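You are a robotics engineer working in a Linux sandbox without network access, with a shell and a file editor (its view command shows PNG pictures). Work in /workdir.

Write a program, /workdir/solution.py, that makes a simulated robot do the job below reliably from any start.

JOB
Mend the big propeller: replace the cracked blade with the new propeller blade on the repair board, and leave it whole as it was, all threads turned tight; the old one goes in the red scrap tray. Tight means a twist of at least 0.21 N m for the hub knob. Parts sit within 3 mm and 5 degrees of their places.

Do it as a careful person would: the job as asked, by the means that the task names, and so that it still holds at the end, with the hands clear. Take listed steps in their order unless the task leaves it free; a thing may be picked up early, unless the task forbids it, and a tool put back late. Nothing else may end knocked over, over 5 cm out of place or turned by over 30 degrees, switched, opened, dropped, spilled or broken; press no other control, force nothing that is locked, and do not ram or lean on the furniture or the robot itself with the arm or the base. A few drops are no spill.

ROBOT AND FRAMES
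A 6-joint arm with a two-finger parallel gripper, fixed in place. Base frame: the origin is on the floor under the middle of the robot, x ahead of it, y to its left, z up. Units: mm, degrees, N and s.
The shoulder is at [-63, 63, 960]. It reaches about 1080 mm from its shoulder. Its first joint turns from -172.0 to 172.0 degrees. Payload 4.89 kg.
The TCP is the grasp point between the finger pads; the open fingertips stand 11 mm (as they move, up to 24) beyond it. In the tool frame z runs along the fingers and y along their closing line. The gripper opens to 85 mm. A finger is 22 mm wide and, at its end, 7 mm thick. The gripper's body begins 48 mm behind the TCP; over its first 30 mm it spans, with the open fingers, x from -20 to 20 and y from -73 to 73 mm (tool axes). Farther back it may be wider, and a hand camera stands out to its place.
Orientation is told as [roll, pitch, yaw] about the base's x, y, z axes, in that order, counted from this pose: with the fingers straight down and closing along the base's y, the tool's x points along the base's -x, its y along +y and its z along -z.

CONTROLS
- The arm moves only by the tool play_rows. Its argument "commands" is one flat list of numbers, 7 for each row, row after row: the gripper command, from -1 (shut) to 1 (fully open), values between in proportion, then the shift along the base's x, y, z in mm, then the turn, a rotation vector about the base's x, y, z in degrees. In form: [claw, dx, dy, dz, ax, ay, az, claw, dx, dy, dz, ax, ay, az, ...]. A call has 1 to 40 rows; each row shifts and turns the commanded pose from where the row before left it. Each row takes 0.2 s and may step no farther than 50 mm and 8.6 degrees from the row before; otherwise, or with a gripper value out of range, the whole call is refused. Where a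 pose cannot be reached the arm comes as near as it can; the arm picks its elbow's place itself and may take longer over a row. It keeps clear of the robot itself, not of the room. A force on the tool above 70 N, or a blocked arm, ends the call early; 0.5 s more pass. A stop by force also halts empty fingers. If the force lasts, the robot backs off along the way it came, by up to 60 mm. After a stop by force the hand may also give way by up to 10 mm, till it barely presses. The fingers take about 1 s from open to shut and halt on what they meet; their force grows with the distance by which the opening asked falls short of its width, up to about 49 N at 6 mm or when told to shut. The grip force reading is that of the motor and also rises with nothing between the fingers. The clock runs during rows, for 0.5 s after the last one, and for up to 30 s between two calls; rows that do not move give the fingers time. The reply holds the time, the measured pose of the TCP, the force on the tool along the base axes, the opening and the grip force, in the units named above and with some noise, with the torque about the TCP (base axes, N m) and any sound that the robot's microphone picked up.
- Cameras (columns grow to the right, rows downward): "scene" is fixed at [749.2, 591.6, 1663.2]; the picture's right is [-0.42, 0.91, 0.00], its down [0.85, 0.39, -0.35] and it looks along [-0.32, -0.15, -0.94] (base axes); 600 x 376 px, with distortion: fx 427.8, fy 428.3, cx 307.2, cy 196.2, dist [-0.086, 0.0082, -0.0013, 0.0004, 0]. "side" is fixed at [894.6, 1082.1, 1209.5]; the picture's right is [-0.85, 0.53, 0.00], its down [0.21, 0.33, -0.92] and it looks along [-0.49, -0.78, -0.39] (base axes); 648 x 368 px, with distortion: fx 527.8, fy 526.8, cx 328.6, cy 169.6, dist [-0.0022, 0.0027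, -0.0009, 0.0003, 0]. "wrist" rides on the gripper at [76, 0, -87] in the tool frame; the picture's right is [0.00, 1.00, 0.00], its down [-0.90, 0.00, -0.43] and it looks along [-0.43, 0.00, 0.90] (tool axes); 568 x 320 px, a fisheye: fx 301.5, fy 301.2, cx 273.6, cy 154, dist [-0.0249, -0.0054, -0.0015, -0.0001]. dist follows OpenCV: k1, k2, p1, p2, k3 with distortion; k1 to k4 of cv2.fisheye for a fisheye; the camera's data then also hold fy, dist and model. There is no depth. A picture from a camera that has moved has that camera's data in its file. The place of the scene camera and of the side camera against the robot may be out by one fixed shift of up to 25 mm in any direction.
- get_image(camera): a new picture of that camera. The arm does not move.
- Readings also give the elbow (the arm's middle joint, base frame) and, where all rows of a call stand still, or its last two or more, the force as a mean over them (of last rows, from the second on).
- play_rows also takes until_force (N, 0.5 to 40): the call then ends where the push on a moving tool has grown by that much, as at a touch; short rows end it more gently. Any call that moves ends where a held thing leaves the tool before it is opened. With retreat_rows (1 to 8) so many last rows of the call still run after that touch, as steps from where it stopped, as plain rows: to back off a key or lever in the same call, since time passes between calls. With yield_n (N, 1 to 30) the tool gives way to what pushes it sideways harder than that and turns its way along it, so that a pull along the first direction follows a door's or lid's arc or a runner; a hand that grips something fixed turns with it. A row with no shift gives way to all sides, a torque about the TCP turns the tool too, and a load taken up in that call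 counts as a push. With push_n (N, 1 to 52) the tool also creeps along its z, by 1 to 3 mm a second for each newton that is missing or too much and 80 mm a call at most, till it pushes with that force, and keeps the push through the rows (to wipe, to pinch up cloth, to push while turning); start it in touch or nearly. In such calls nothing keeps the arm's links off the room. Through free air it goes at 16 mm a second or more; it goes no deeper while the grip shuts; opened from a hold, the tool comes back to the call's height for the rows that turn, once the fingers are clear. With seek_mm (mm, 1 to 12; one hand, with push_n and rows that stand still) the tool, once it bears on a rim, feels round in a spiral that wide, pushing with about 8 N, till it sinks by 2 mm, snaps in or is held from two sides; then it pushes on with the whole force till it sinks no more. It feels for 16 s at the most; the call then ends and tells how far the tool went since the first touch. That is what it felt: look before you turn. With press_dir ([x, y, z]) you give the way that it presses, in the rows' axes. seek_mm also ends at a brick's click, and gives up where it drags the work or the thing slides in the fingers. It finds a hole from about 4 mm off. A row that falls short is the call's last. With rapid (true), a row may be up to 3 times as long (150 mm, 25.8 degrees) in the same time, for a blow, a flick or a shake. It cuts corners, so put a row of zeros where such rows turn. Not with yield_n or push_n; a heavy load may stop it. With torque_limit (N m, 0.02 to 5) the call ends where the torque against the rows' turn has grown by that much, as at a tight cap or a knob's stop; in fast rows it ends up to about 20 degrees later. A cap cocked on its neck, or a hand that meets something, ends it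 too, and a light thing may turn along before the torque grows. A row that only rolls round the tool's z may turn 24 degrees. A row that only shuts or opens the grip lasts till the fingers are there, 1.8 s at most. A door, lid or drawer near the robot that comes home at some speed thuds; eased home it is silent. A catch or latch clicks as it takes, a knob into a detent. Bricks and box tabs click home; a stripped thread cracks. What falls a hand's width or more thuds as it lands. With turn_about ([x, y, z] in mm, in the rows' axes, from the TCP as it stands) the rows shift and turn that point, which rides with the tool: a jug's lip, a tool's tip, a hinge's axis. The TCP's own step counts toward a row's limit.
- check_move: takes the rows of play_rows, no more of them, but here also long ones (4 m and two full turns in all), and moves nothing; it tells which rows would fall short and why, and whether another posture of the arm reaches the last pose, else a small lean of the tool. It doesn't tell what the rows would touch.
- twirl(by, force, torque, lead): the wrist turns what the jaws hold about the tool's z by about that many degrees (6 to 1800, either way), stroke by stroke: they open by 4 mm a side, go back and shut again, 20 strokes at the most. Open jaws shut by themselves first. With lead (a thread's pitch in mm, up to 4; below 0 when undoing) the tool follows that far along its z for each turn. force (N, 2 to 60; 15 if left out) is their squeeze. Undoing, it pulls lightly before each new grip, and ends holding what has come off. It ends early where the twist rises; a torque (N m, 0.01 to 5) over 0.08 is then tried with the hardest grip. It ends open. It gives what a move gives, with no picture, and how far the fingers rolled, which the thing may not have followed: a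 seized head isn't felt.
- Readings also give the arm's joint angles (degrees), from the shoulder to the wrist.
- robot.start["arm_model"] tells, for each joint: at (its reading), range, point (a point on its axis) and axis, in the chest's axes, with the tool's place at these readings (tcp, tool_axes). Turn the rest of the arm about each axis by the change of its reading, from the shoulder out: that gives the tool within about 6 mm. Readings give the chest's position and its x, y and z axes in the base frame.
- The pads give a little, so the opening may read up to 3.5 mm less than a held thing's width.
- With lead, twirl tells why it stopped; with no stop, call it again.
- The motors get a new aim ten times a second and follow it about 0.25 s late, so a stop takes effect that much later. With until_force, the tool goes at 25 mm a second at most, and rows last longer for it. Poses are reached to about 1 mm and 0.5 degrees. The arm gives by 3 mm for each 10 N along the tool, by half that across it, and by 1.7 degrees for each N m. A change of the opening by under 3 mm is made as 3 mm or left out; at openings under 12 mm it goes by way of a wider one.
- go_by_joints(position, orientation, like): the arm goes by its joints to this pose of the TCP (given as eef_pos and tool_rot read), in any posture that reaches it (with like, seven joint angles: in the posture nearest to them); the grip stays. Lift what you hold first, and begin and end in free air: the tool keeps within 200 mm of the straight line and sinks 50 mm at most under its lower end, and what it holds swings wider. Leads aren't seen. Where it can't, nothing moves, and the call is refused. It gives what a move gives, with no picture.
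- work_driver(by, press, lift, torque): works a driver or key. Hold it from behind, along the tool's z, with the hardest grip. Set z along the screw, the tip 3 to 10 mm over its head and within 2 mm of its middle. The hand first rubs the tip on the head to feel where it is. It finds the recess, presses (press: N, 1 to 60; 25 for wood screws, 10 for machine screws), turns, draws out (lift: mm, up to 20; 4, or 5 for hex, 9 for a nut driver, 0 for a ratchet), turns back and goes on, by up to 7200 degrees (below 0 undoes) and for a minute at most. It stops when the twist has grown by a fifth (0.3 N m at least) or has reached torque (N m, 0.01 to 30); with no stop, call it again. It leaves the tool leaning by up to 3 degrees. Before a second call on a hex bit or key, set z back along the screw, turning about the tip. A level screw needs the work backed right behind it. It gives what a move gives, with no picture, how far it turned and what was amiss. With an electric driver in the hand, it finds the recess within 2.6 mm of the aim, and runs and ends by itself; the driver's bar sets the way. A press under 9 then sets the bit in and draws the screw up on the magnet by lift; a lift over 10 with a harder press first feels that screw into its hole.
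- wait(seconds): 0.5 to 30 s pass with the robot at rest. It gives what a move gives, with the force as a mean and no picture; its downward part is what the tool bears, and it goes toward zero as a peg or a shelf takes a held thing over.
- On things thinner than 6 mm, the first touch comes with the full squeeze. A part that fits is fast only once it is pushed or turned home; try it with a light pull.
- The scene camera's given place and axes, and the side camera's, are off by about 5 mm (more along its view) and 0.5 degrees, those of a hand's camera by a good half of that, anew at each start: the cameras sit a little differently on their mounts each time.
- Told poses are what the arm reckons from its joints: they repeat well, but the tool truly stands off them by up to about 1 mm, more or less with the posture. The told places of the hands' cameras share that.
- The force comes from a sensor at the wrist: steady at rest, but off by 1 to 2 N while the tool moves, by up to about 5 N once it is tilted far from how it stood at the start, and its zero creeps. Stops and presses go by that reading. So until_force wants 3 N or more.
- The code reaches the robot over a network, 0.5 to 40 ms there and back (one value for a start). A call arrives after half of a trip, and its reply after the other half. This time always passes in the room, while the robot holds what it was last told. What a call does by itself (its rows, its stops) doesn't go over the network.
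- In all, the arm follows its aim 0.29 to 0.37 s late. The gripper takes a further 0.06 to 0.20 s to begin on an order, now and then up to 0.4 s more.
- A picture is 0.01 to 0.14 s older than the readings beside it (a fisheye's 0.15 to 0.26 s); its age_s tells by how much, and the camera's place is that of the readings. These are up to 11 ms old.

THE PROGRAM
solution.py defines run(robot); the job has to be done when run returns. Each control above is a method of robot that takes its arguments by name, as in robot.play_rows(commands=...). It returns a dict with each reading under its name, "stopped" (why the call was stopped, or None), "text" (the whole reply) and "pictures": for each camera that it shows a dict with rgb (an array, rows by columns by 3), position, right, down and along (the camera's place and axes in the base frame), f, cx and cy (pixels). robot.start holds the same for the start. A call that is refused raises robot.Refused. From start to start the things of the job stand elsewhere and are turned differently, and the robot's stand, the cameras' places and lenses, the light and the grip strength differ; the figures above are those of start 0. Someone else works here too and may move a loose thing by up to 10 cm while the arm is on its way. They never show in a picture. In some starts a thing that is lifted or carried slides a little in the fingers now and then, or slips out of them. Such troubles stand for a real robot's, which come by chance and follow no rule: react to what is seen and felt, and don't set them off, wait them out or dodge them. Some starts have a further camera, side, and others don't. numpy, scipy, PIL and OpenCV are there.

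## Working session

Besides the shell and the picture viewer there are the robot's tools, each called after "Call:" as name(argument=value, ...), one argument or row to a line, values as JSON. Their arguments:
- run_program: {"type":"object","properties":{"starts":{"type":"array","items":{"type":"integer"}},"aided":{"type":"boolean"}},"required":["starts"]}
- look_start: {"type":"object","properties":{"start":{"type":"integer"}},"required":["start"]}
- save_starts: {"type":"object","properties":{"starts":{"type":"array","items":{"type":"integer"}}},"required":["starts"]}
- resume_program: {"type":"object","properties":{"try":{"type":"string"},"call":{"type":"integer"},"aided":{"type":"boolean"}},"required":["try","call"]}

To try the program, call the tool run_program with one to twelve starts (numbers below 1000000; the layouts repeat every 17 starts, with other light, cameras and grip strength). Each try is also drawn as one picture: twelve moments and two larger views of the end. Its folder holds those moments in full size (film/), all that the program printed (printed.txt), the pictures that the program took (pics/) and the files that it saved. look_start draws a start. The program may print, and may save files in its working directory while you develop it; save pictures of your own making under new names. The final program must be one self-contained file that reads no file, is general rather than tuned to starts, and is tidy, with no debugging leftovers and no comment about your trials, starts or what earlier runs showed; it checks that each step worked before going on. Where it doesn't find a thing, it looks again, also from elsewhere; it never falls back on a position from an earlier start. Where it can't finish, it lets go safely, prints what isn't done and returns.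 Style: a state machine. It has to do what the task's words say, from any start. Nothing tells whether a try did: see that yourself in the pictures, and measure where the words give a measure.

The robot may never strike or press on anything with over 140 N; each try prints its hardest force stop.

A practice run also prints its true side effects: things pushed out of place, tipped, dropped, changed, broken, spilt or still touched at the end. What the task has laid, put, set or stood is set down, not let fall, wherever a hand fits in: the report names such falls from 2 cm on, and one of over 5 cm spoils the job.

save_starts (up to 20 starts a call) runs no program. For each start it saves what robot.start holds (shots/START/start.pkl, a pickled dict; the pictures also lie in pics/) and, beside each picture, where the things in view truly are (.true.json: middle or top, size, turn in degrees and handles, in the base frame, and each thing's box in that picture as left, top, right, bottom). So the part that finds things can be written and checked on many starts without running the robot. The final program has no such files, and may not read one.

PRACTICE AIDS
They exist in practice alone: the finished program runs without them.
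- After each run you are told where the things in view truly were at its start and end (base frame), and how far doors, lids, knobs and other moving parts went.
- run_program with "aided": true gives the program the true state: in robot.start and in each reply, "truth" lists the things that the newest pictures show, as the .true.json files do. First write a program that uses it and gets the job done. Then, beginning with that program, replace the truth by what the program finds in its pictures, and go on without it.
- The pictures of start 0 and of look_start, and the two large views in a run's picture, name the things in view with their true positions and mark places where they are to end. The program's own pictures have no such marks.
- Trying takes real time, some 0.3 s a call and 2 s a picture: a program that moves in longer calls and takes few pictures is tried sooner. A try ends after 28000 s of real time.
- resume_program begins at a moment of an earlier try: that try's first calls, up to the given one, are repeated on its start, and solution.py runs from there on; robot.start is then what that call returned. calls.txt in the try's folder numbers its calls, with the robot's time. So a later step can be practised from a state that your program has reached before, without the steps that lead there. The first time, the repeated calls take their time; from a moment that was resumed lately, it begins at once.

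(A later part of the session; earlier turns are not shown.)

```bash
cd /workdir && wc -l core.py && sed -n 1,420p core.py
```

```text
1419 core.py
"""Mend the big propeller.

A state machine undoes the hub knob, lays knob and yoke aside, puts the cracked blade in the
scrap tray, sets the new blade on the hub's pins, puts the yoke back and tightens the knob.
Things are found by their colours and then measured by fitting their shapes to picture edges.
Units are mm, degrees, N and N m.
"""
from functools import lru_cache
from itertools import product

import cv2
import numpy as np
from scipy.spatial.transform import Rotation

UP = np.array([0.0, 0.0, 1.0])


class Setback(Exception):
    """A step did not work out and has to be begun anew."""


# ---------------------------------------------------------------- geometry

def turn(vector):
    return Rotation.from_rotvec(np.asarray(vector, float), degrees=True).as_matrix()


def euler(angles):
    return Rotation.from_euler("xyz", angles, degrees=True).as_matrix()


def wrap(angle):
    return (angle + 180.0) % 360.0 - 180.0


def ramp(x, zero, one):
    return np.clip((x - zero) / (one - zero), 0.0, 1.0)


class Pose:
    """A frame: its origin p and its axes, the columns of R."""

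    def __init__(self, p, R=np.eye(3)):
        self.p, self.R = np.array(p, float), np.array(R, float)

    def __matmul__(self, other):
        return Pose(self.p + self.R @ other.p, self.R @ other.R)

    def inverse(self):
        return Pose(-self.R.T @ self.p, self.R.T)

    def out(self, points):
        return np.asarray(points, float) @ self.R.T + self.p

    def into(self, points):
        return (np.asarray(points, float) - self.p) @ self.R

    def moved(self, x=0, y=0, z=0, roll=0, pitch=0, yaw=0):
        """This frame, shifted along and turned about its own axes."""
        return self @ Pose([x, y, z], turn([roll, pitch, yaw]))

    def raised(self, height):
        return Pose(self.p + height * UP, self.R)

    def at_height(self, z):
        return self.raised(z - self.p[2])

    @property
    def angles(self):
        return Rotation.from_matrix(self.R).as_euler("xyz", degrees=True)

    @property
    def yaw(self):
        return float(np.degrees(np.arctan2(self.R[1, 0], self.R[0, 0])))

    @property
    def tilt(self):
        return float(np.degrees(np.arccos(np.clip(self.R[2, 2], -1, 1))))

    @property
    def rotation(self):
        return float(np.degrees(Rotation.from_matrix(self.R).magnitude()))


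def level(p, yaw):
    return Pose(p, turn([0, 0, yaw]))


def outwards(pose):
    """The level direction from the robot to the pose."""
    return pose.p * [1, 1, 0] / np.linalg.norm(pose.p[:2])


def between(a, b, share):
    swing = Rotation.from_matrix(b.R @ a.R.T).as_rotvec(degrees=True)
    return Pose(a.p + (b.p - a.p) * share, turn(swing * share) @ a.R)


def box_points(box, spacing):
    """Points on the faces of a box (low corner, high corner)."""
    low, high = np.asarray(box, float)
    axes = [np.linspace(a, b, int(np.ceil((b - a) / spacing)) + 1) for a, b in zip(low, high)]
    grid = np.array(list(product(*axes)))
    return grid[(np.isclose(grid, low) | np.isclose(grid, high)).any(1)]


def distance_to(blocks, points):
    """The least signed distance of the points from blocks (frame, low corner, high corner)."""
    least = np.inf
    for frame, low, high in blocks:
        local = frame.into(points)
        excess = np.maximum(np.subtract(low, local), np.subtract(local, high))
        outside = np.linalg.norm(np.maximum(excess, 0), axis=1)
        least = min(least, (outside + np.minimum(excess.max(1), 0)).min())
    return least


# ---------------------------------------------------------------- the hand
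# The hand's frame lies at the TCP. With the fingers straight down its z is up, its y is the
# closing line and the camera sits towards its -x.

def finger_reach(gap):
    """How far the fingertips stand beyond the TCP."""
    return float(np.interp(gap, [0, 18, 28, 50, 70, 85], [23.6, 24.2, 23.4, 20.8, 16.0, 10.8]))


def finger_boxes(gap):
    tip, half = -finger_reach(gap), gap / 2
    left = [([-11, half, tip], [11, half + 7.5, tip + 38]),
            ([-12, half + 5, tip + 14], [12, half + 16, tip + 50]),
            ([-19, half + 2, tip + 36], [19, half + 30, 50])]
    right = [([lo[0], -hi[1], lo[2]], [hi[0], -lo[1], hi[2]]) for lo, hi in left]
    return left + right


HAND_BODY = np.vstack([box_points(box, 14) for box in (
    ([-22, -73, 48], [22, 73, 78]), ([-42, -48, 78], [42, 48, 200]),
    ([-100, -25, 72], [-42, 25, 115]))])


@lru_cache
def hand_points(*gaps):
    return np.vstack([HAND_BODY] + [box_points(b, 5) for gap in gaps for b in finger_boxes(gap)])


# ---------------------------------------------------------------- pictures

RED, BLUE, ORANGE, DARK, WOOD = range(5)


class View:
    """A picture with its camera. For the hand's camera, hand and gap tell where the fingers are."""

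    def __init__(self, picture, mount=np.zeros(6), hand=None, gap=None):
        self.rgb = cv2.GaussianBlur(np.asarray(picture["rgb"], np.float32), (0, 0), 0.6)
        u, _, vt = np.linalg.svd(np.array([picture[k] for k in ("right", "down", "along")]).T)
        self.told = Pose(picture["position"], u @ vt)
        self.pose = self.told.moved(*mount)
        self.focus = np.array([picture["f"], picture.get("fy", picture["f"])], float)
        self.centre = np.array([picture["cx"], picture["cy"]], float)
        self.dist = np.array(picture.get("dist", np.zeros(5)), float)
        self.fisheye = picture.get("model") == "fisheye"
        self.hand = hand

        r, g, b = cv2.split(self.rgb)
        self.channels = {"blue": b - 0.5 * r, "red": r - g, "orange": r - 0.6 * g - 0.4 * b,
                         "dark": -r, "either": r, "hole": 80 * np.log((r + g + b) / 3 + 8)}
        green, yellow, warm = g / (r + 5), (g - b) / (r + 5), (r - b) / (r + 30)
        blue = ramp((b - r) / (b + r + 20), 0.12, 0.28) * ramp(b / (g + 5), 1.0, 1.15)
        self.colours = np.dstack([
            ramp(green, 0.55, 0.42) * ramp(yellow, 0.2, 0.13) * ramp(r, 35, 60),
            blue,
            ramp(green, 0.66, 0.57) * ramp(yellow, 0.15, 0.24) * ramp(r, 70, 110),
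            ramp(warm, 0.34, 0.22) * ramp(r, 200, 150) * (1 - blue),
            ramp(green, 0.66, 0.73) * ramp(warm, 0.15, 0.25)])

        self.open = np.zeros(r.shape, np.uint8)
        self.open[3:-3, 3:-3] = 1
        if hand is not None:
            for box in finger_boxes(gap):
                self.cover(self.open, hand.out(box_points(box, 12)), 1)

    def project(self, points, pose=None):
        local = (pose or self.pose).into(points)
        x, y, z = local[..., 0], local[..., 1], local[..., 2]
        k = self.dist
        if self.fisheye:
            radius = np.hypot(x, y) + 1e-9
            angle = np.minimum(np.arctan2(radius, z), 1.4)
            s = angle * angle
            scale = angle * (1 + s * (k[0] + s * (k[1] + s * (k[2] + s * k[3])))) / radius
            a, b = x * scale, y * scale
        else:
            x, y = np.clip([x, y] / np.maximum(z, 1.0), -1.3, 1.3)
            s = x * x + y * y
            scale = 1 + s * (k[0] + s * (k[1] + s * k[4]))
            a = x * scale + 2 * k[2] * x * y + k[3] * (s + 2 * x * x)
            b = y * scale + 2 * k[3] * x * y + k[2] * (s + 2 * y * y)
        return np.stack([a, b], -1) * self.focus + self.centre

    def on_plane(self, pixels, z):
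        """Where the pixels' rays meet the level plane at height z."""
        flat = ((np.asarray(pixels, float) - self.centre) / self.focus).reshape(-1, 1, 2)
        undistort = cv2.fisheye.undistortPoints if self.fisheye else cv2.undistortPoints
        rays = np.c_[undistort(flat, np.eye(3), self.dist)[:, 0], np.ones(len(flat))] @ self.pose.R.T
        return self.pose.p + rays * ((z - self.pose.p[2]) / np.minimum(rays[:, 2], -0.05))[:, None]

    def cover(self, mask, points, margin):
        """Clear from the mask what a convex solid hides."""
        hull = cv2.convexHull(np.round(self.project(points)).astype(np.int32))
        cv2.fillConvexPoly(mask, hull, 0)
        cv2.polylines(mask, [hull], True, 0, 2 * margin)

    def without(self, solids):
        mask = self.open.copy()
        for points in solids:
            self.cover(mask, points, 2)
        return mask

    def index(self, points):
        pixels = np.round(self.project(points)).astype(int)
        height, width = self.open.shape
        return np.clip(pixels[..., 1], 0, height - 1), np.clip(pixels[..., 0], 0, width - 1)

    def sample(self, channel, pixels):
        pixels = pixels.astype(np.float32)
        return cv2.remap(self.channels[channel], pixels[..., 0], pixels[..., 1], cv2.INTER_CUBIC,
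                         borderMode=cv2.BORDER_REPLICATE)


# ---------------------------------------------------------------- the shapes of the things

def slab(x0, x1, width, z0, z1, corner):
    arc = np.radians(np.linspace(0, 90, 5))
    return np.array([(x + sx * corner * np.cos(a), sy * (width / 2 - corner * (1 - np.sin(a))), z)
                     for x, sx in ((x0 + corner, -1), (x1 - corner, 1))
                     for sy in (-1, 1) for a in arc for z in (z0, z1)])


def circle(x, z, radius, count):
    a = (np.arange(count) + 0.5) * 2 * np.pi / count
    return np.c_[x + radius * np.cos(a), radius * np.sin(a), np.full(count, z)]


def blade_section(x, chord, thickness, twist, z):
    a = np.arange(16) * np.pi / 8
    ellipse = np.c_[np.zeros(16), chord / 2 * np.cos(a), thickness / 2 * np.sin(a)]
    return Pose([x, 0, z], turn([twist, 0, 0])).out(ellipse)


def outline(solid, eye, spacing, keep=None):
    """Points and tangents along a convex solid's silhouette as seen from eye."""
    ahead = solid.mean(0) - eye
    ahead /= np.linalg.norm(ahead)
    right = np.cross(ahead, [0.31, 0.57, 0.76])
    rays = solid - eye
    flat = np.c_[rays @ right, rays @ np.cross(ahead, right)] / (rays @ ahead)[:, None]
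    loop = solid[cv2.convexHull((1000 * flat).astype(np.float32), returnPoints=False).ravel()]
    sides = np.roll(loop, -1, 0) - loop
    lengths = np.linalg.norm(sides, axis=1) + 1e-9
    starts = np.r_[0, np.cumsum(lengths)]
    along = np.arange(spacing / 2, starts[-1], spacing)
    i = np.searchsorted(starts, along, "right") - 1
    tangents = sides[i] / lengths[i, None]
    points = loop[i] + tangents * (along - starts[i])[:, None]
    kept = slice(None) if keep is None else keep(*points.T)
    return points[kept], tangents[kept]


def holes(channel, places, half, eye):
    """The rims of through holes (x, radius) on that face of a plate which looks towards eye."""
    side, rims = np.sign(eye[2]), []
    for x, radius in places:
        if abs(eye[2]) - half > 0.4 * np.linalg.norm(eye - [x, 0, 0]):
            points = circle(x, side * half, radius, 14)
            rims.append((channel, points, side * np.cross(UP, points - [x, 0, 0]) / radius))
    return rims


YOKE_SOLID = slab(-41, 41, 18, -4.5, 4.5, 3.7)
KNOB_SOLID = np.vstack([circle(0, z, r, 36) for r, z in ((13.56, -7.5), (13.73, 6.0), (12, 7.5))])
ROOT_SOLID = slab(-16, 16, 18, -4, 4, 1)
WING = [blade_section(*s) for s in (
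    (16, 18.5, 7, 20, 0), (30, 27.6, 5.5, 24, 0), (51, 35.8, 4.5, 22, 0), (76, 33.8, 3.8, 18, -0.5),
    (106, 27.7, 3.2, 15, -2), (133.6, 20.5, 2.6, 13, -3.8), (149, 15.1, 2.3, 10, -4.3),
    (160.3, 5.7, 2, 10, -5.5))]
TRAY_SOLID = slab(-106.3, 106.3, 80, 0, 25, 4)

# The hub's frame lies in the middle of the seated yoke, with x towards the blade to be replaced.
BOARD_Z, PLATE_Z, PINS_Z, STUD_Z, KNOB_TOP_Z = -58.5, -12.5, 3.2, 10.5, 19.5
SEATS = {"knob": Pose([0, 0, 12]), "yoke": Pose([0, 0, 0]), "new blade": Pose([25, 0, -8.5]),
         "cracked blade": Pose([25, 0, -8.5]), "sound blade": level([-25, 0, -8.5], 180)}
STAND = [([-135, -25, BOARD_Z], [135, 25, -47]), ([-10, -10, BOARD_Z], [10, 10, -17]),
         ([-40, -8.5, -17.5], [40, 8.5, PLATE_Z]), ([-34, -3, PLATE_Z], [34, 3, PINS_Z]),
         ([-3, -3, PLATE_Z], [3, 3, STUD_Z]), ([114, -17, BOARD_Z], [122, 17, -7]),
         ([-122, -17, BOARD_Z], [-114, 17, -7])]
BLADE_RESTS = [([-16, -9, -16], [16, 9, -4]), ([89, -21, -16], [97, 21, 2])]
TRAY_BOXES = [([-107, -40, 0], [107, 40, 4]), ([-107, -40, 0], [107, -37, 26]),
              ([-107, 37, 0], [107, 40, 26]), ([-107, -40, 0], [-104, 40, 26]),
              ([104, -40, 0], [107, 40, 26])]


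def yoke_edges(eye):
    rim = outline(YOKE_SOLID, eye, 2, lambda x, y, z: (abs(x) < 37) | (z * np.sign(eye[2]) > 4))
    return [("blue", *rim)] + holes(
        "blue", ((-31, 2.85), (-17, 2.85), (0, 3.3), (17, 2.85), (31, 2.85)), 4.5, eye)


def knob_edges(eye):
    return [("red", *outline(KNOB_SOLID, eye, 1.5))]


def hub_edges(eye):
    """The yoke with the knob on it."""
    rim = outline(YOKE_SOLID, eye, 2, lambda x, y, z: (abs(x) > 22) & (z > 4))
    return ([("blue", *rim), ("red", *outline(KNOB_SOLID + SEATS["knob"].p, eye, 2))]
            + holes("blue", ((-31, 2.85), (31, 2.85)), 4.5, eye))


def plate_edges(end):
    """What shows of the hub's lower plate from above, between the sound blade and x = end."""
    solid = slab(-9, end, 17, PLATE_Z - 0.1, PLATE_Z, 0.3)
    return lambda eye: [("blue", *outline(solid, eye, 1.5, lambda x, y, z: (x > -8) | (end < 10)))]


def root_edges(eye):
    return holes("hole", ((-8, 2.85), (6, 2.85)), 4, eye)


def wing_edges(eye):
    edges = [("orange", *outline(np.vstack(WING[5:]), eye, 1.5))]
    for a, b in zip(WING[:5], WING[1:6]):
        edges.append(("either", *outline(
            np.vstack([a, b]), eye, 2.5, lambda x, y, z: (x > a[0, 0] + 1) & (x < b[0, 0] - 1))))
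    return edges


def blade_edges(eye):
    rim = outline(ROOT_SOLID, eye, 2, lambda x, y, z: (x < 13) & (z * np.sign(eye[2]) > 3.9))
    return [("either", *rim)] + root_edges(eye) + wing_edges(eye)


def tray_edges(eye):
    return [("red", *outline(TRAY_SOLID, eye, 5))]


def grid(xs, ys, z):
    return np.array([(x, y, z) for x in xs for y in ys], float)


class Shape:
    """How a thing looks and how it is held.

    probes: (colour, weight, points); a weight below zero tells that the colour must not be there.
    anchors: points that a blob of the first probes' colour, about spot mm wide, may stand for.
    half: half the size of the block round the origin that the fingers take, and depth: how far
    their tips go past its middle.
    """

    def __init__(self, solids, edges, probes, anchors, spot, yaws, half=(0, 0, 0), depth=0):
        self.solids, self.edges = solids, edges
        self.anchors, self.spot, self.yaws = anchors, spot, yaws
        self.half, self.width, self.depth = np.array(half), 2 * half[1], depth
        self.points = np.vstack([p for _, _, p in probes])
        self.colours = np.concatenate([np.full(len(p), c) for c, _, p in probes])
        self.weights = np.concatenate([np.full(len(p), w / len(p)) for _, w, p in probes])
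        self.weights /= np.abs(self.weights).sum()
        self.boxes = [(s.min(0), s.max(0)) for s in solids]
        self.shell = np.vstack([box_points(box, 8) for box in self.boxes])
        self.middle = (self.shell.min(0) + self.shell.max(0)) / 2 * [1, 1, 0]


KNOB = Shape([KNOB_SOLID], knob_edges,
             [(RED, 1, np.vstack([circle(0, 0, 4, 5), circle(0, 0, 9, 10)])),
              (RED, -1, circle(0, 0, 21, 16))],
             [[0, 0, 0]], 20, [0], (13.5, 13.5, 7.5), 5.5)
YOKE = Shape([YOKE_SOLID], yoke_edges,
             [(BLUE, 2, grid((-38, -24, -9, 9, 24, 38), (-5, 0, 5), 1)),
              (BLUE, -1, np.vstack([grid(range(-40, 41, 16), (-16, 16), 0), grid((-48, 48), (-5, 5), 0)]))],
             [[-24, 0, 0], [0, 0, 0], [24, 0, 0]], 12, range(0, 180, 12), (41, 9, 4.5), 3.2)
BLADE = Shape([ROOT_SOLID, np.vstack(WING)], blade_edges,
              [(ORANGE, 1, np.vstack([grid((139, 146), (-5, 0, 5), -4), grid((155,), (0,), -5)])),
               (ORANGE, -0.3, np.vstack([grid((140, 155), (-16, 16), -4), grid((168,), (-5, 5), -5)])),
               (DARK, 2, np.vstack([grid((-12, 0, 12, 28, 128), (-6, 6), 0),
                                    grid((45, 65, 85, 110), (-10, 0, 10), 0)])),
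               (DARK, -1, np.vstack([grid((-10, 10, 130), (-17, 17), 0), grid((-24,), (-5, 5), 0),
                                     grid((45, 70, 110), (-23, 23), 0)]))],
              [[145, 0, -4]], 14, range(0, 360, 6), (16, 9, 4), 2.7)
TRAY = Shape([TRAY_SOLID], tray_edges,
             [(RED, 1, grid((-96, -65, -30, 30, 65, 96), (-31, 31), 15)),
              (RED, -1, np.vstack([grid(range(-90, 91, 36), (-54, 54), 12), grid((-121, 121), (-25, 0, 25), 12)]))],
             [[-55, 0, 15], [0, 0, 15], [55, 0, 15]], 55, range(0, 180, 8))
PROPELLER = Shape([YOKE_SOLID], hub_edges,
                  [(RED, 1, circle(0, 16, 7, 8)), (RED, -0.5, circle(0, 12, 26, 10)),
                   (BLUE, 1.5, grid((-37, -24, 24, 37), (-4, 4), 3)),
                   (DARK, 1, grid((-145, -120, -90, -60, 60, 90, 120, 145), (-5, 5), -9)),
                   (ORANGE, 1, grid((-175, -165, 165, 175), (-3, 3), -13))],
                  [[0, 0, 15]], 20, range(0, 180, 5))
SHAPES = {"knob": KNOB, "yoke": YOKE, "new blade": BLADE, "cracked blade": BLADE,
          "sound blade": BLADE, "tray": TRAY}


# ---------------------------------------------------------------- finding things by colour

def likeness(sights, shape, origins, axes):
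    """How well the colours fit the shape at each of many poses, from -1 to 1.

    sights: pairs of a view and the mask of its pixels that count.
    """
    points = origins[:, None] + shape.points @ axes.transpose(0, 2, 1)
    total = 0.0
    for view, mask in sights:
        rows, columns = view.index(points)
        total += ((2 * view.colours[rows, columns, shape.colours] - 1) * mask[rows, columns]) @ shape.weights
    return total / len(sights)


def polish(sights, shape, pose, spread):
    """The pose near the given one at which the colours fit best, and how well they do."""
    random, spread = np.random.default_rng(0), np.array(spread, float)
```

```bash
cd /workdir; cat dev.py; cat drop.py; cat mk.sh; cat rep.py
```

```text
# ================= dev hooks
import builtins as _b, pickle as _pk, time as _tm, traceback as _tb
_LOG=open('log.txt','w'); _M=[None]; _N=[0]
def _L(*a):
    m=_M[0]; _LOG.write('%6.1f #%d '%(m.arm.reply['t'],_N[0])+' '.join(str(x) for x in a)+'\n'); _LOG.flush()
def print(*a): _L('PRINT',*a)
def _P(p): return '[%.1f %.1f %.1f|%.1f %.1f %.1f]'%(*p.p,*p.angles)
Pose.__repr__=_P
class _Rob:
    def __init__(s,r): s.r=r; s.start=r.start; s.Refused=r.Refused; s.k=0; s.truth={}
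    def __getattr__(s,n):
        f=getattr(s.r,n)
        def g(**k):
            r=f(**k); _N[0]+=1
            if n=='check_move':
                if 'would fall short' in r: _L('    short',r['text'][18:100])
                return r
            if n=='twirl': t=r['text']; _L('twirl',k['by'],t[t.index('fingers rolled'):].replace('\n',' '),r['eef_pos'],r['finger_gap'])
            elif r.get('stopped') and 'as much as' not in r['stopped']: _L('STOP',r['stopped'][:90],r['eef_pos'])
            for key in r:
                if 'sound' in key or 'hear' in key: _L('SOUND',r[key])
            if n=='get_image':
                m=_M[0]; t=r.get('truth'); t=(t['things'] if isinstance(t,dict) else t) or []
                s.truth=[x for x in t if x['name'] in('hub knob','hub yoke','cracked blade','propeller blade','red scrap tray')]
                _pk.dump({'pic':r['pictures'][k['camera']],'eef':m.arm.reply['eef_pos'],'rot':m.arm.reply['tool_rot'],'gap':m.arm.gap,'truth':s.truth,'mount':m.mount,'hub':m.hub and (m.hub.p,m.hub.R),'places':{a:(b.p,b.R) for a,b in m.places.items()},'held':m.held,'grip':m.grip and (m.grip.p,m.grip.R)},open('i%03d.pkl'%_N[0],'wb'))
            return r
        return g
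_TN={'knob':'hub knob','yoke':'hub yoke','cracked blade':'cracked blade','new blade':'propeller blade','tray':'red scrap tray'}
def _err(name,pose):
    c=pose.out([72.5,0,0] if 'blade' in name else [0,0,13] if name=='tray' else [0,0,-.3])
    t=[x for x in _M[0].robot.truth if x['name']==_TN[name]]
    if not t: return ''
    x=min(t,key=lambda x:np.linalg.norm(c-x['centre']))
    return 'err %s yaw %.0f tilt %s'%(np.round(c-x['centre'],1),x['yaw'],x['tilt'])
_S=[]
def _wrapf(name,after):
    f=globals()[name]
    def g(*a,**k): r=f(*a,**k); after(a,r); return r
    globals()[name]=g
_wrapf('adjust',lambda a,r:_S.append(round(r[0],2)))
_wrapf('spot',lambda a,r:len(a[0])==1 and _L('  spot',[(round(s,2),p) for s,p in r[:2]]))
def _wrap(cls,name,after=None,before=None):
    f=getattr(cls,name)
    def g(s,*a,**k):
        if before: before(s,*a)
        _S.clear(); r=f(s,*a,**k)
        if after: after(s,r,*a)
        return r
    setattr(cls,name,g)
for _n in 'survey unscrew_knob park_knob park_yoke scrap_blade fit_blade fit_yoke fit_knob tighten_knob check straighten_blades'.split():
    _wrap(Mender,_n,before=lambda s,_n=_n:_L('==',_n))
_wrap(Mender,'inspect',lambda s,r,n,g,*a:_L('  inspect',n,r,max(_S),_S[-1],s.places.get(n),_err(n,s.places[n]) if r else g))
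_wrap(Mender,'still_there',lambda s,r,n:_L('  there',n,r,_S,s.places[n],_err(n,s.places[n])))
_wrapf('crack_marks',lambda a,r:r>0.003 and _L('  marks %.3f'%r))
_wrap(Mender,'blade_swing',lambda s,r,n:_L('  swing',n,_S,round(r,2)))
_wrap(Mender,'fit_mount',lambda s,r,*a:_L('  mount',_S,np.round(s.mount,2),s.hub))
_wrap(Mender,'measure_hub',lambda s,r,*a:_L('  hub',r,_S,s.hub))
_wrap(Mender,'measure_grip',lambda s,r,*a:_L('  grip',s.held,_S,s.grip,_err(s.held,s.arm.pose@s.grip)))
_wrap(Mender,'plan_grip',lambda s,r,*a:_L('  plan',a[0],r))
_wrap(Mender,'pull_clear',lambda s,r,*a:_L('  pulled',a[0],s.arm.pose))
_wrap(Mender,'free_spot',lambda s,r,*a:_L('  free',s.hub.inverse()@r,'hand',s.hub.inverse()@s.hand_for(r)))
_wrap(Mender,'knob_top',lambda s,r,*a:_L('  top %.2f'%r))
_wrap(Mender,'let_go',before=lambda s,p:_L('  let go',s.held,p,'hand',s.arm.pose))
_wrap(Arm,'move',lambda s,r,g,*a:r and _L('    touch at',s.pose,'goal z %.1f'%g.p[2],s.reply['wrist_force']))
def run(robot):
    m=Mender(_Rob(robot)); _M[0]=m; t=_tm.process_time()
    try: m.run()
    except Exception: _L(_tb.format_exc()); raise
    _L('cpu %.0f'%(_tm.process_time()-t))


# ================= practice: let parts fall at random
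TRIES=25
_R=np.random.default_rng(); _DROPS={}; _play=Arm.play
def _dplay(s,rows,**o):
    m=_M[0]
    key=(m.held,'new blade' in m.mounted)
    if s.load and m.held and m.hub is not None and any(abs(x)>1e-9 for x in rows[0][1:]) and _DROPS.get(key,0)<DROP_MAX and m.held in DROP_PARTS:
        p=s.aim.p.copy()
        for k,row in enumerate(rows[:39]):
            p=p+row[1:4]; q=m.hub.into(p); step=np.linalg.norm(row[1:4])
            chance=(0.02+0.012*step if abs(q[1])<45 and q[2]>22 else 0.003+0.002*step)*DROP_RATE
            if _R.random()<chance:
                _DROPS[key]=_DROPS.get(key,0)+1
                claw=min(1,2*(s.gap+9)/85-1)
                rows=rows[:k]+[[claw]+list(r[1:]) for r in rows[k:k+2]]
                s.reply=s.robot.play_rows(commands=[float(x) for r in rows for x in r],**o)
                s.reply=s.robot.play_rows(commands=[claw,0,0,0,0,0,0]*5)
                s.load=None; s.claw=claw; s.take(s.reply)
                _L('DROP',m.held,'at',np.round(m.hub.into((s.pose@m.grip).p)))
                raise Setback('dropped')
    return _play(s,rows,**o)
Arm.play=_dplay
def _short(s):
    _L('SHORT END'); s.arm.open(42); s.rise(); return 'done'
Mender.tighten_knob=_short
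_tw=Arm.twirl
Arm.twirl=lambda s,**o:_tw(s,**dict(o,by=min(o['by'],180)))
DROP_MAX=2; DROP_RATE=1.0; DROP_PARTS=('knob','yoke','cracked blade','new blade')
#!/bin/bash
cd /workdir; cat core.py dev.py "$@" > solution.py; python3 -m py_compile solution.py
"""summary of drop runs: for each DROP/STOP the truth of the part in the next pictures and what the program made of it"""
import sys,glob,pickle,re,numpy as np
from core import Pose
TN={'knob':'hub knob','yoke':'hub yoke','cracked blade':'cracked blade','new blade':'propeller blade'}
for run in sys.argv[1:]:
    L=open(run+'/log.txt').read().split('\n'); fs=sorted(glob.glob(run+'/i*.pkl'),key=lambda f:int(f.split('/i')[-1][:-4]))
    print(run[5:],end=': '); msgs=[]
    for i,l in enumerate(L):
        m=re.match(r'\s*\S+ #(\d+) DROP (.*) at',l)
        if m:
            n,name=int(m[1]),m[2]; got='unseen'
            for f in fs:
                k=int(f.split('/i')[-1][:-4])
                if k<=n: continue
                d=pickle.load(open(f,'rb')); hub=Pose(*d['hub'])
                t=[(np.round(hub.into(x['centre'])).astype(int),x) for x in d['truth'] if x['name']==TN[name]]
                t=[x for x in t if np.linalg.norm(x[0]-[-97.5,0,-8.5])>3]
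                if t: got='%s y%d t%s'%(str(t[0][0].tolist()).replace(' ',''),t[0][1]['yaw']-hub.yaw,t[0][1]['tilt']); break
            msgs.append('\n  #%d %s>%s'%(n,name.split()[0],got))
        elif 'PRINT' in l and 'dropped' not in l: 
            t=l.split('PRINT ')[1][:60]
            if not msgs or t not in msgs[-1]: msgs.append(' !'+t)
        elif 'Error' in l or 'STOP' in l or 'SOUND' in l: msgs.append(' !'+l[7:70])
    print(''.join(msgs))
```

```bash
cd /workdir && sed -n 420,900p core.py
```

```text
    random, spread = np.random.default_rng(0), np.array(spread, float)
    pivot = shape.points.mean(0)
    for _ in range(9):
        steps = random.normal(size=(250, 6)) * spread
        axes = pose.R @ turn(steps[:, 3:])
        scores = likeness(sights, shape, pose.out(pivot + steps[:, :3]) - axes @ pivot, axes)
        best = np.argsort(-scores)[:20]
        pose = pose.moved(*pivot).moved(*steps[best].mean(0)).moved(*-pivot)
        spread = 0.4 * spread + 0.6 * steps[best].std(0)
    return float(scores[best].mean()), pose


def blobs(view, mask, shape, z):
    """The pixels that lie best within patches of the shape's leading colour."""
    size = 2 * int(shape.spot * view.focus[0] / max(abs(view.pose.p[2] - z), 60) / 2.6) + 1
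    patch = cv2.GaussianBlur(view.colours[..., shape.colours[0]] * mask, (0, 0), max(size / 3, 1))
    peaks = (patch >= cv2.dilate(patch, np.ones((size + 2, size + 2)))) & (patch > 0.3)
    rows, columns = np.nonzero(peaks)
    found = []
    for i in np.argsort(-patch[rows, columns]):
        pixel = np.array([columns[i], rows[i]], float)
        if len(found) < 60 and all(np.abs(pixel - other).max() > size for other in found):
            found.append(pixel)
    return np.array(found)


def spot(sights, shape, heights, spread, near=None, radius=np.inf, count=5):
    """Likely poses of the shape in the sights, the best first, each with its likeness."""
    seeds = [view.on_plane(pixels, z) for view, mask in sights
             for pixels in [blobs(view, mask, shape, np.mean(heights))] if len(pixels) for z in heights]
    seeds = np.vstack(seeds + [np.zeros((0, 3))])
    if near is not None:
        seeds = seeds[np.linalg.norm(seeds[:, :2] - near[:2], axis=1) < radius]
    if not len(seeds):
        return []
    origins, axes, scores = [], [], []
    for yaw, anchor in product(shape.yaws, shape.anchors):
        R = turn([0, 0, yaw])
        origins.append(seeds - R @ anchor)
        axes.append(np.broadcast_to(R, (len(seeds), 3, 3)))
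        scores.append(likeness(sights, shape, origins[-1], axes[-1]))
    origins, axes, scores = np.vstack(origins), np.vstack(axes), np.concatenate(scores)
    found = []
    while len(found) < count and scores.max() > 0:
        i = scores.argmax()
        found.append(polish(sights, shape, Pose(origins[i], axes[i]), spread))
        scores[np.linalg.norm(origins - origins[i], axis=1) < 25] = 0
    return sorted(found, key=lambda item: -item[0])


def crack_marks(view, pose):
    """The share of a blade's face that thin bright lines take up."""
    xs, ys = np.meshgrid(np.arange(40, 125, 0.7), np.arange(-9, 9.1, 0.7))
    face = view.sample("either", view.project(pose.out(np.dstack([xs, ys, 0.3 * ys + 1 - xs / 50]))))
    ridges = cv2.morphologyEx(face, cv2.MORPH_TOPHAT, np.ones((9, 9), np.uint8))
    return float(np.mean(ridges > 35))


def shows_hole(view, pose):
    """Whether that face of the knob which looks towards the camera has the threaded hole."""
    z = 7.5 * np.sign(pose.into(view.pose.p)[2])
    middle, ring = (view.sample("either", view.project(pose.out(points))[None])
                    for points in (grid(range(-2, 3), range(-2, 3), z), circle(0, z, 8, 16)))
    return middle.min() < 0.55 * np.median(ring)


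# ---------------------------------------------------------------- measuring things by their edges

def find_edges(view, pose, edges, span):
    """For the model's edge points: the nearby picture edge, its normal and a weight."""
    found = [(np.zeros((0, 3)), np.zeros((0, 2)), np.zeros((0, 2)), np.zeros(0))]
    for channel, points, tangents in edges(pose.into(view.pose.p)):
        seen = view.open[view.index(pose.out(points))] > 0
        if not seen.any():
            continue
        points, tangents = points[seen], tangents[seen]
        pixels = view.project(pose.out(points))
        along = view.project(pose.out(points + 0.1 * tangents)) - pixels
        along /= np.linalg.norm(along, axis=1)[:, None] + 1e-12
        normals = np.c_[along[:, 1], -along[:, 0]]
        steps = np.arange(-span - 1, span + 1.01, 0.5)
        line = pixels[:, None] + normals[:, None] * steps[:, None]
        profile = np.mean([view.sample(channel, line + k * along[:, None]) for k in (-0.8, 0, 0.8)], 0)
        slope = profile[:, :-2] - profile[:, 2:]
        if channel == "either":
            slope = np.abs(slope)
        before, here, after, steps = slope[:, :-2], slope[:, 1:-1], slope[:, 2:], steps[2:-2]
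        peak = (here >= before) & (here >= after)
        pick = np.argmax(np.where(peak, here * np.exp(-0.5 * (steps / span) ** 2), -1), 1)
        a, b, c, peak = (m[np.arange(len(pick)), pick] for m in (before, here, after, peak))
        offset = steps[pick] + 0.25 * np.clip((a - c) / np.minimum(a - 2 * b + c, -1e-6), -1, 1)
        found.append((points, pixels + normals * offset[:, None], normals, peak * ramp(b, 2, 10)))
    return [np.concatenate(column) for column in zip(*found)]


def adjust(views, edges, pose, spread, spans=(8, 5, 3, 2, 2), mount=None):
    """Fit a shape's pose to the views, and with mount given also the hand camera's mounting.

    spread: how far x, y, z, roll, pitch and yaw may be off. Returns the share of the model's
    edge points that a picture edge bears out, the pose and the mounting.
    """
    calibrate = mount is not None
    scale = np.r_[spread, [4, 4, 6, 0.4, 0.4, 0.4] if calibrate else []] + 1e-6
    x = np.r_[np.zeros(6), mount if calibrate else []] / scale

    def state(x):
        values = x * scale
        return pose.moved(*values[:6]), [v.told.moved(*values[6:]) if calibrate else v.pose for v in views]

    def misses(x):
        thing, cameras = state(x)
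        return np.concatenate([((view.project(thing.out(points), camera) - pixels) * normals).sum(1)
                               for view, camera, (points, pixels, normals, _) in zip(views, cameras, found)])

    for span in spans:
        thing, cameras = state(x)
        for view, camera in zip(views, cameras):
            view.pose = camera
        found = [find_edges(view, thing, edges, span) for view in views]
        strength = np.concatenate([item[3] for item in found])
        if len(strength) < 12:
            return 0.0, pose, mount
        miss = misses(x)
        slopes = np.stack([(misses(x + d) - miss) * 1e3 for d in 1e-3 * np.eye(len(x))], 1)
        step = np.zeros(len(x))
        for i in range(6):
            weights = strength / (1 + ((miss + slopes @ step) / max(0.4, span / 4 * (1 - i / 8))) ** 2)
            weighted = slopes.T * weights
            step = np.linalg.solve(weighted @ slopes + np.eye(len(x)), -weighted @ miss - x)
        x = x + step
    return float(np.mean(strength * (np.abs(misses(x)) < 1))), state(x)[0], (x * scale)[6:]


# ---------------------------------------------------------------- the arm

class Arm:
    """Moves the hand's frame and keeps track of the commanded pose."""

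    def __init__(self, robot):
        self.robot, self.claw, self.load = robot, 1.0, None
        self.take(robot.start)

    def take(self, reply):
        """Start from a reply after which the commanded pose is not known."""
        self.reply, self.readings, self.still = reply, 1, False
        self.aim = self.pose

    @property
    def pose(self):
        return Pose(self.reply["eef_pos"], euler(self.reply["tool_rot"]))

    @property
    def gap(self):
        return self.reply["finger_gap"]

    def wrist_zero(self, pose):
        """The hand's yaw at which the last joint stands in the middle of its range."""
        now = self.pose.p
        swing = np.degrees(np.arctan2(pose.p[1], pose.p[0]) - np.arctan2(now[1], now[0]))
        return self.reply["joint angles"][0] + wrap(swing)

    def can_turn_to(self, pose):
        return abs(wrap(pose.yaw - self.wrist_zero(pose))) < 163

    def path(self, goal, step, swing=7.5):
        """Poses from the commanded one to goal, turning the way that the last joint allows."""
        joints, zero = self.reply["joint angles"], self.wrist_zero(goal)
        start, end = self.aim.angles, goal.angles
        start[2] = joints[0] - joints[-1] + wrap(start[2] - joints[0] + joints[-1])
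        end[2] = start[2] + wrap(end[2] - start[2])
        if abs(end[2] - zero) > 168 and abs(end[2] - start[2]) > 5:
            end[2] = zero + wrap(end[2] - zero)
        count = 1 + int(np.ceil(max(1, np.linalg.norm(goal.p - self.aim.p) / step, np.abs(end - start).sum() / swing)))
        return [Pose(p, euler(angles))
                for p, angles in zip(np.linspace(self.aim.p, goal.p, count), np.linspace(start, end, count))]

    def rows_to(self, goal, step):
        poses = self.path(goal, step)
        return [[self.claw, *(b.p - a.p), *Rotation.from_matrix(b.R @ a.R.T).as_rotvec(degrees=True)]
                for a, b in zip(poses, poses[1:])]

    def reaches(self, goal):
        """Whether the arm can go to goal, with a little to spare."""
        beyond = Pose(goal.p + 4 * outwards(goal), goal.R)
        commands = [float(number) for row in self.rows_to(beyond, 50)[:40] for number in row]
        return "would fall short" not in self.robot.check_move(commands=commands)

    def play(self, rows, **options):
        for i in range(0, len(rows), 40):
            commands = [float(number) for row in rows[i:i + 40] for number in row]
            self.reply = self.robot.play_rows(commands=commands, **options)
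            if self.reply["stopped"]:
                break
        why = self.reply["stopped"] or ""
        if "left the tool" in why or (self.load and self.gap < self.load - 5):
            self.load = None
            self.take(self.reply)
            raise Setback("the part slipped out of the fingers")
        return why

    def move(self, goal, step=40, touch=None):
        """Go straight to goal. With touch, stop at so many N and tell whether that happened."""
        start = self.aim
        why = self.play(self.rows_to(goal, step), **({"until_force": touch} if touch else {}))
        self.still = False
        if why and touch and "as much as was asked" in why:
            way = goal.p - start.p
            self.aim = between(start, goal, (self.pose.p - start.p) @ way / max(way @ way, 1e-9))
            return True
        miss = goal.inverse() @ self.pose
        if why or np.linalg.norm(miss.p) > 8 or miss.rotation > 5:
            self.take(self.reply)
            raise Setback("the arm did not get to its goal " + why)
        self.aim = goal
        if np.linalg.norm(self.reply["wrist_force"]) < 2.5:
            self.readings += 1
            self.aim = between(goal, self.pose, 1 / min(self.readings, 8))
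        return False

    def hold(self, rows=2):
        self.play([[self.claw, 0, 0, 0, 0, 0, 0]] * rows)
        self.still = True

    def open(self, gap):
        self.claw, self.load = min(2 * gap / 85 - 1, 1.0), None
        self.hold(4)

    def grip(self, width):
        """Shut the fingers and tell whether they hold something of that width."""
        self.claw = -1.0
        self.hold(5)
        self.load = self.gap if width - 3.5 < self.gap < width + 2 else None
        return self.load is not None

    def twirl(self, **options):
        self.take(self.robot.twirl(**options))
        self.claw, self.load = 2 * self.gap / 85 - 1, None
        return self.reply["stopped"] or ""

    def look(self, mount):
        if not self.still:
            self.hold()
        return View(self.robot.get_image(camera="wrist")["pictures"]["wrist"], mount, self.pose, self.gap)


# ---------------------------------------------------------------- the job

TRAVEL_Z = 58           # the empty hand travels so high over the hub's frame
LEAN = ([-42, -28], [42, 52])   # the least and the most roll and pitch of the hand near the board
PARKING = {KNOB: 140, YOKE: 100, BLADE: 65}   # how far before the hub's line things are laid aside
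PITCH = 1.0             # of the knob's thread
TIGHT = 0.32            # the twist that the knob is tightened with
SWING = 1.6             # a blade's middle may lie so far off the hub's line
TRIES = 14              # for each state
LOOKOUTS = [(0, 130, 200, False), (-150, 130, 130, False), (150, 130, 130, False),
            (-40, -20, 100, True), (140, -20, 100, True), (-220, -20, 100, True), (0, 260, 200, False)]


class Mender:
    """The state machine. Each state is a method that returns the name of the next state."""

    def __init__(self, robot):
        self.robot, self.arm = robot, Arm(robot)
        self.mount = np.zeros(6)    # correction of the hand camera's told pose
        self.hub = None
        self.front = 1              # the sign of the hub's y towards the robot
        self.places = {}            # where each thing was last seen or put
        self.mounted = set()        # the parts known to sit in their seats on the hub
        self.fixed = []             # further blocks to keep clear of
        self.survey_view = None     # the board from above, for finding bare places
        self.held, self.grip = None, None   # the held part's name and its pose in the hand

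    def run(self):
        state, visits = "survey", {}
        while state != "done":
            visits[state] = visits.get(state, 0) + 1
            if visits[state] > TRIES:
                return self.give_up(state)
            try:
                state = getattr(self, state)()
            except (Setback, self.robot.Refused) as why:
                print(f"{state}: {why}")
                self.regain()
        print("The propeller is mended.")

    def regain(self):
        """After a setback: lay down what is still held and lift the hand clear."""
        for lay_down in (self.lay_aside, self.lay_aside, self.lower_here, None):
            try:
                if self.arm.load and lay_down:
                    lay_down()
                if self.held:
                    self.places[self.held], self.held = self.arm.pose @ self.grip, None
                if self.hub is not None:
                    self.arm.open(max(self.arm.gap + 4, 20))
                    self.rise()
                return
            except (Setback, self.robot.Refused) as why:
                print(f"clearing the hand: {why}")

    def give_up(self, state):
        self.regain()
        print(f"Not done: the job stopped at '{state.replace('_', ' ')}'; this and all later steps are left.")

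    # ------------------------------------------------------------ states

    def survey(self):
        """Find the propeller, tell its blades apart, calibrate the camera and find the rest."""
        self.set_hub(self.find_propeller())
        self.calibrate()
        self.mounted, self.fixed = {"knob", "yoke", "cracked blade", "sound blade"}, []
        self.places = {name: self.seat(name) for name in self.mounted}
        self.survey_view = self.overview(0)
        for name in ("tray", "new blade"):
            self.search(name, self.survey_view) or self.locate(name)
        spare = self.places["new blade"]
        if spare.p[2] - self.board > 11:
            self.fixed = [(spare, *box) for box in BLADE_RESTS]
        return "unscrew_knob"

    def unscrew_knob(self):
        if not self.knob_on_stud():
            return "park_knob"
        self.measure_hub(hub_edges, 30)
        self.go_round_knob()
        for _ in range(7):
            why = self.arm.twirl(by=-1800, force=15, lead=-PITCH)
            if "come off" in why and self.arm.grip(KNOB.width):
                self.take_over("knob", Pose([0, 0, KNOB.depth - finger_reach(KNOB.width)]))
                self.arm.move(self.arm.aim.raised(8), 4)
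                self.lay_aside()
                return "park_knob"
            if why:
                break
            self.centre_on_hub()
        raise Setback("the knob did not come off" + (why and ": " + why))

    def park_knob(self):
        return "park_yoke" if self.park("knob") else "park_knob"

    def park_yoke(self):
        return "scrap_blade" if self.park("yoke") else "park_yoke"

    def scrap_blade(self):
        self.locate("tray")
        if "cracked blade" in self.mounted:
            self.measure_hub(plate_edges(9), 76)
        else:
            self.locate("cracked blade")
            if self.in_tray():
                return "fit_blade"
        self.pick("cracked blade")
        if self.grip.R[2, 2] < 0:
            self.grip = self.grip.moved(roll=180)
        if not self.plain_grip(20):
            self.lay_aside()
            return "scrap_blade"
        for _ in range(3):
            goal = self.place_in_tray()
            self.carry(goal)
            if not self.still_there("tray"):
                self.locate("tray")
            elif self.set_down(goal):
                return "scrap_blade"
        raise Setback("the blade did not go into the tray")

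    def fit_blade(self):
        if self.seated("new blade"):
            return "fit_yoke"
        if not self.measure_hub(plate_edges(40), 70):
            raise Setback("the hub's pins are not to be seen")
        if self.fetch("new blade"):
            self.insert(PINS_Z - PLATE_Z)
        return "fit_blade"

    def fit_yoke(self):
        if self.seated("yoke"):
            return "fit_knob"
        self.measure_hub(plate_edges(9), 76)
        if self.fetch("yoke"):
            self.insert(STUD_Z + YOKE.half[2])
        return "fit_yoke"

    def fit_knob(self):
        if self.knob_on_stud():
            return "tighten_knob"
        if not self.measure_hub(yoke_edges, 30) and not self.seated("yoke"):
            return "fit_yoke"
        if not self.fetch("knob"):
            return "fit_knob"
        on_stud = self.hub.moved(z=STUD_Z + KNOB.half[2])
        self.carry(on_stud, 7)
        self.measure_grip()
        if np.abs(self.grip.p[:2]).max() > 2:
            raise Setback("the knob sits off the middle of the fingers")
        self.arm.move(self.hand_for(on_stud.raised(5)), 5)
        if not self.arm.move(self.hand_for(on_stud.raised(-6)), 1, touch=5):
            raise Setback("the knob did not meet the stud")
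        self.arm.twirl(by=900, force=15, lead=PITCH, torque=TIGHT)
        self.held, self.places["knob"] = None, on_stud.raised(-2.5)
        return "tighten_knob"

    def tighten_knob(self):
        if self.arm.pose.p[2] > self.over_knob(0, 9).p[2]:
            if not self.knob_on_stud():
                return "fit_knob"
            self.go_round_knob()
        for _ in range(4):
            self.centre_on_hub()
            why = self.arm.twirl(by=900, force=15, lead=PITCH, torque=TIGHT)
            if why:
                break
        self.arm.open(42)
        if not self.knob_on_stud():
            return "fit_knob"
        tight, rise = "torque" in why, self.knob_top() - self.hub.p[2] - KNOB_TOP_Z
        if tight and rise < 1.2:
            return "check"
        print(f"tighten_knob: the knob stands {rise:.1f} mm high and is {'tight' if tight else 'loose'}")
        return "unscrew_knob" if tight or rise > 5 else "tighten_knob"

    def check(self):
        self.measure_hub(hub_edges, 30)
        if max(abs(self.blade_swing(name)) for name in ("new blade", "sound blade")) > SWING:
            return "straighten_blades"
        self.locate("tray")
        self.locate("cracked blade")
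        if not self.in_tray():
            return "scrap_blade"
        self.look_from(self.hub.moved(y=80 * self.front, z=140))
        return "done"

    def straighten_blades(self):
        """Ease the knob and let the jaws, wider than the blade, push each blade into line."""
        self.go_round_knob()
        self.arm.twirl(by=-120, force=30, lead=-PITCH)
        for name in ("new blade", "sound blade"):
            for gap in (26, 24, 22.5):
                if abs(self.blade_swing(name)) < 0.7:
                    break
                seat = self.seat(name).moved(yaw=0.2).moved(133, 0, finger_reach(gap) - 12)
                self.travel(self.reachable(seat, 0), 50)
                if self.arm.move(self.reachable(seat, 0), 5, touch=4):
                    raise Setback(f"the fingers did not get round the {name}")
                self.arm.open(gap)
                self.arm.open(50)
        return "tighten_knob"

    # ------------------------------------------------------------ where things are

    @property
    def board(self):
        return self.hub.p[2] + BOARD_Z

    def seat(self, name):
        return self.hub @ SEATS[name]

    def seated(self, name, height=0):
        """Look for the part and tell whether it is in its seat, or at most so much higher."""
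        miss = self.seat(name).inverse() @ self.locate(name)
        miss.p[2] -= np.clip(miss.p[2], -1.5, height)
        if np.linalg.norm(miss.p) < 2 and (miss.tilt < 10 if name == "knob" else miss.rotation < 4):
            self.mounted.add(name)
        return name in self.mounted

    def knob_on_stud(self):
        return self.seated("knob", 8)

    def place_in_tray(self):
        tray = self.places["tray"]
        return level(tray.p, tray.yaw).moved(-BLADE.middle[0], 0, 10)

    def in_tray(self):
        points = self.places["tray"].into(self.places["cracked blade"].out(np.vstack(BLADE.solids)))
        return bool((np.abs(points[:, :2]) < [107, 40]).all() and points[:, 2].max() < 27)

    def blocks(self, but=None):
        """All that stands on the board, as boxes."""
        wall = sorted([-46 * self.front, -55 * self.front])
        blocks = [(self.hub, *box) for box in STAND] + self.fixed
        blocks.append((self.hub, [-300, wall[0], BOARD_Z], [300, wall[1], BOARD_Z + 22]))
```

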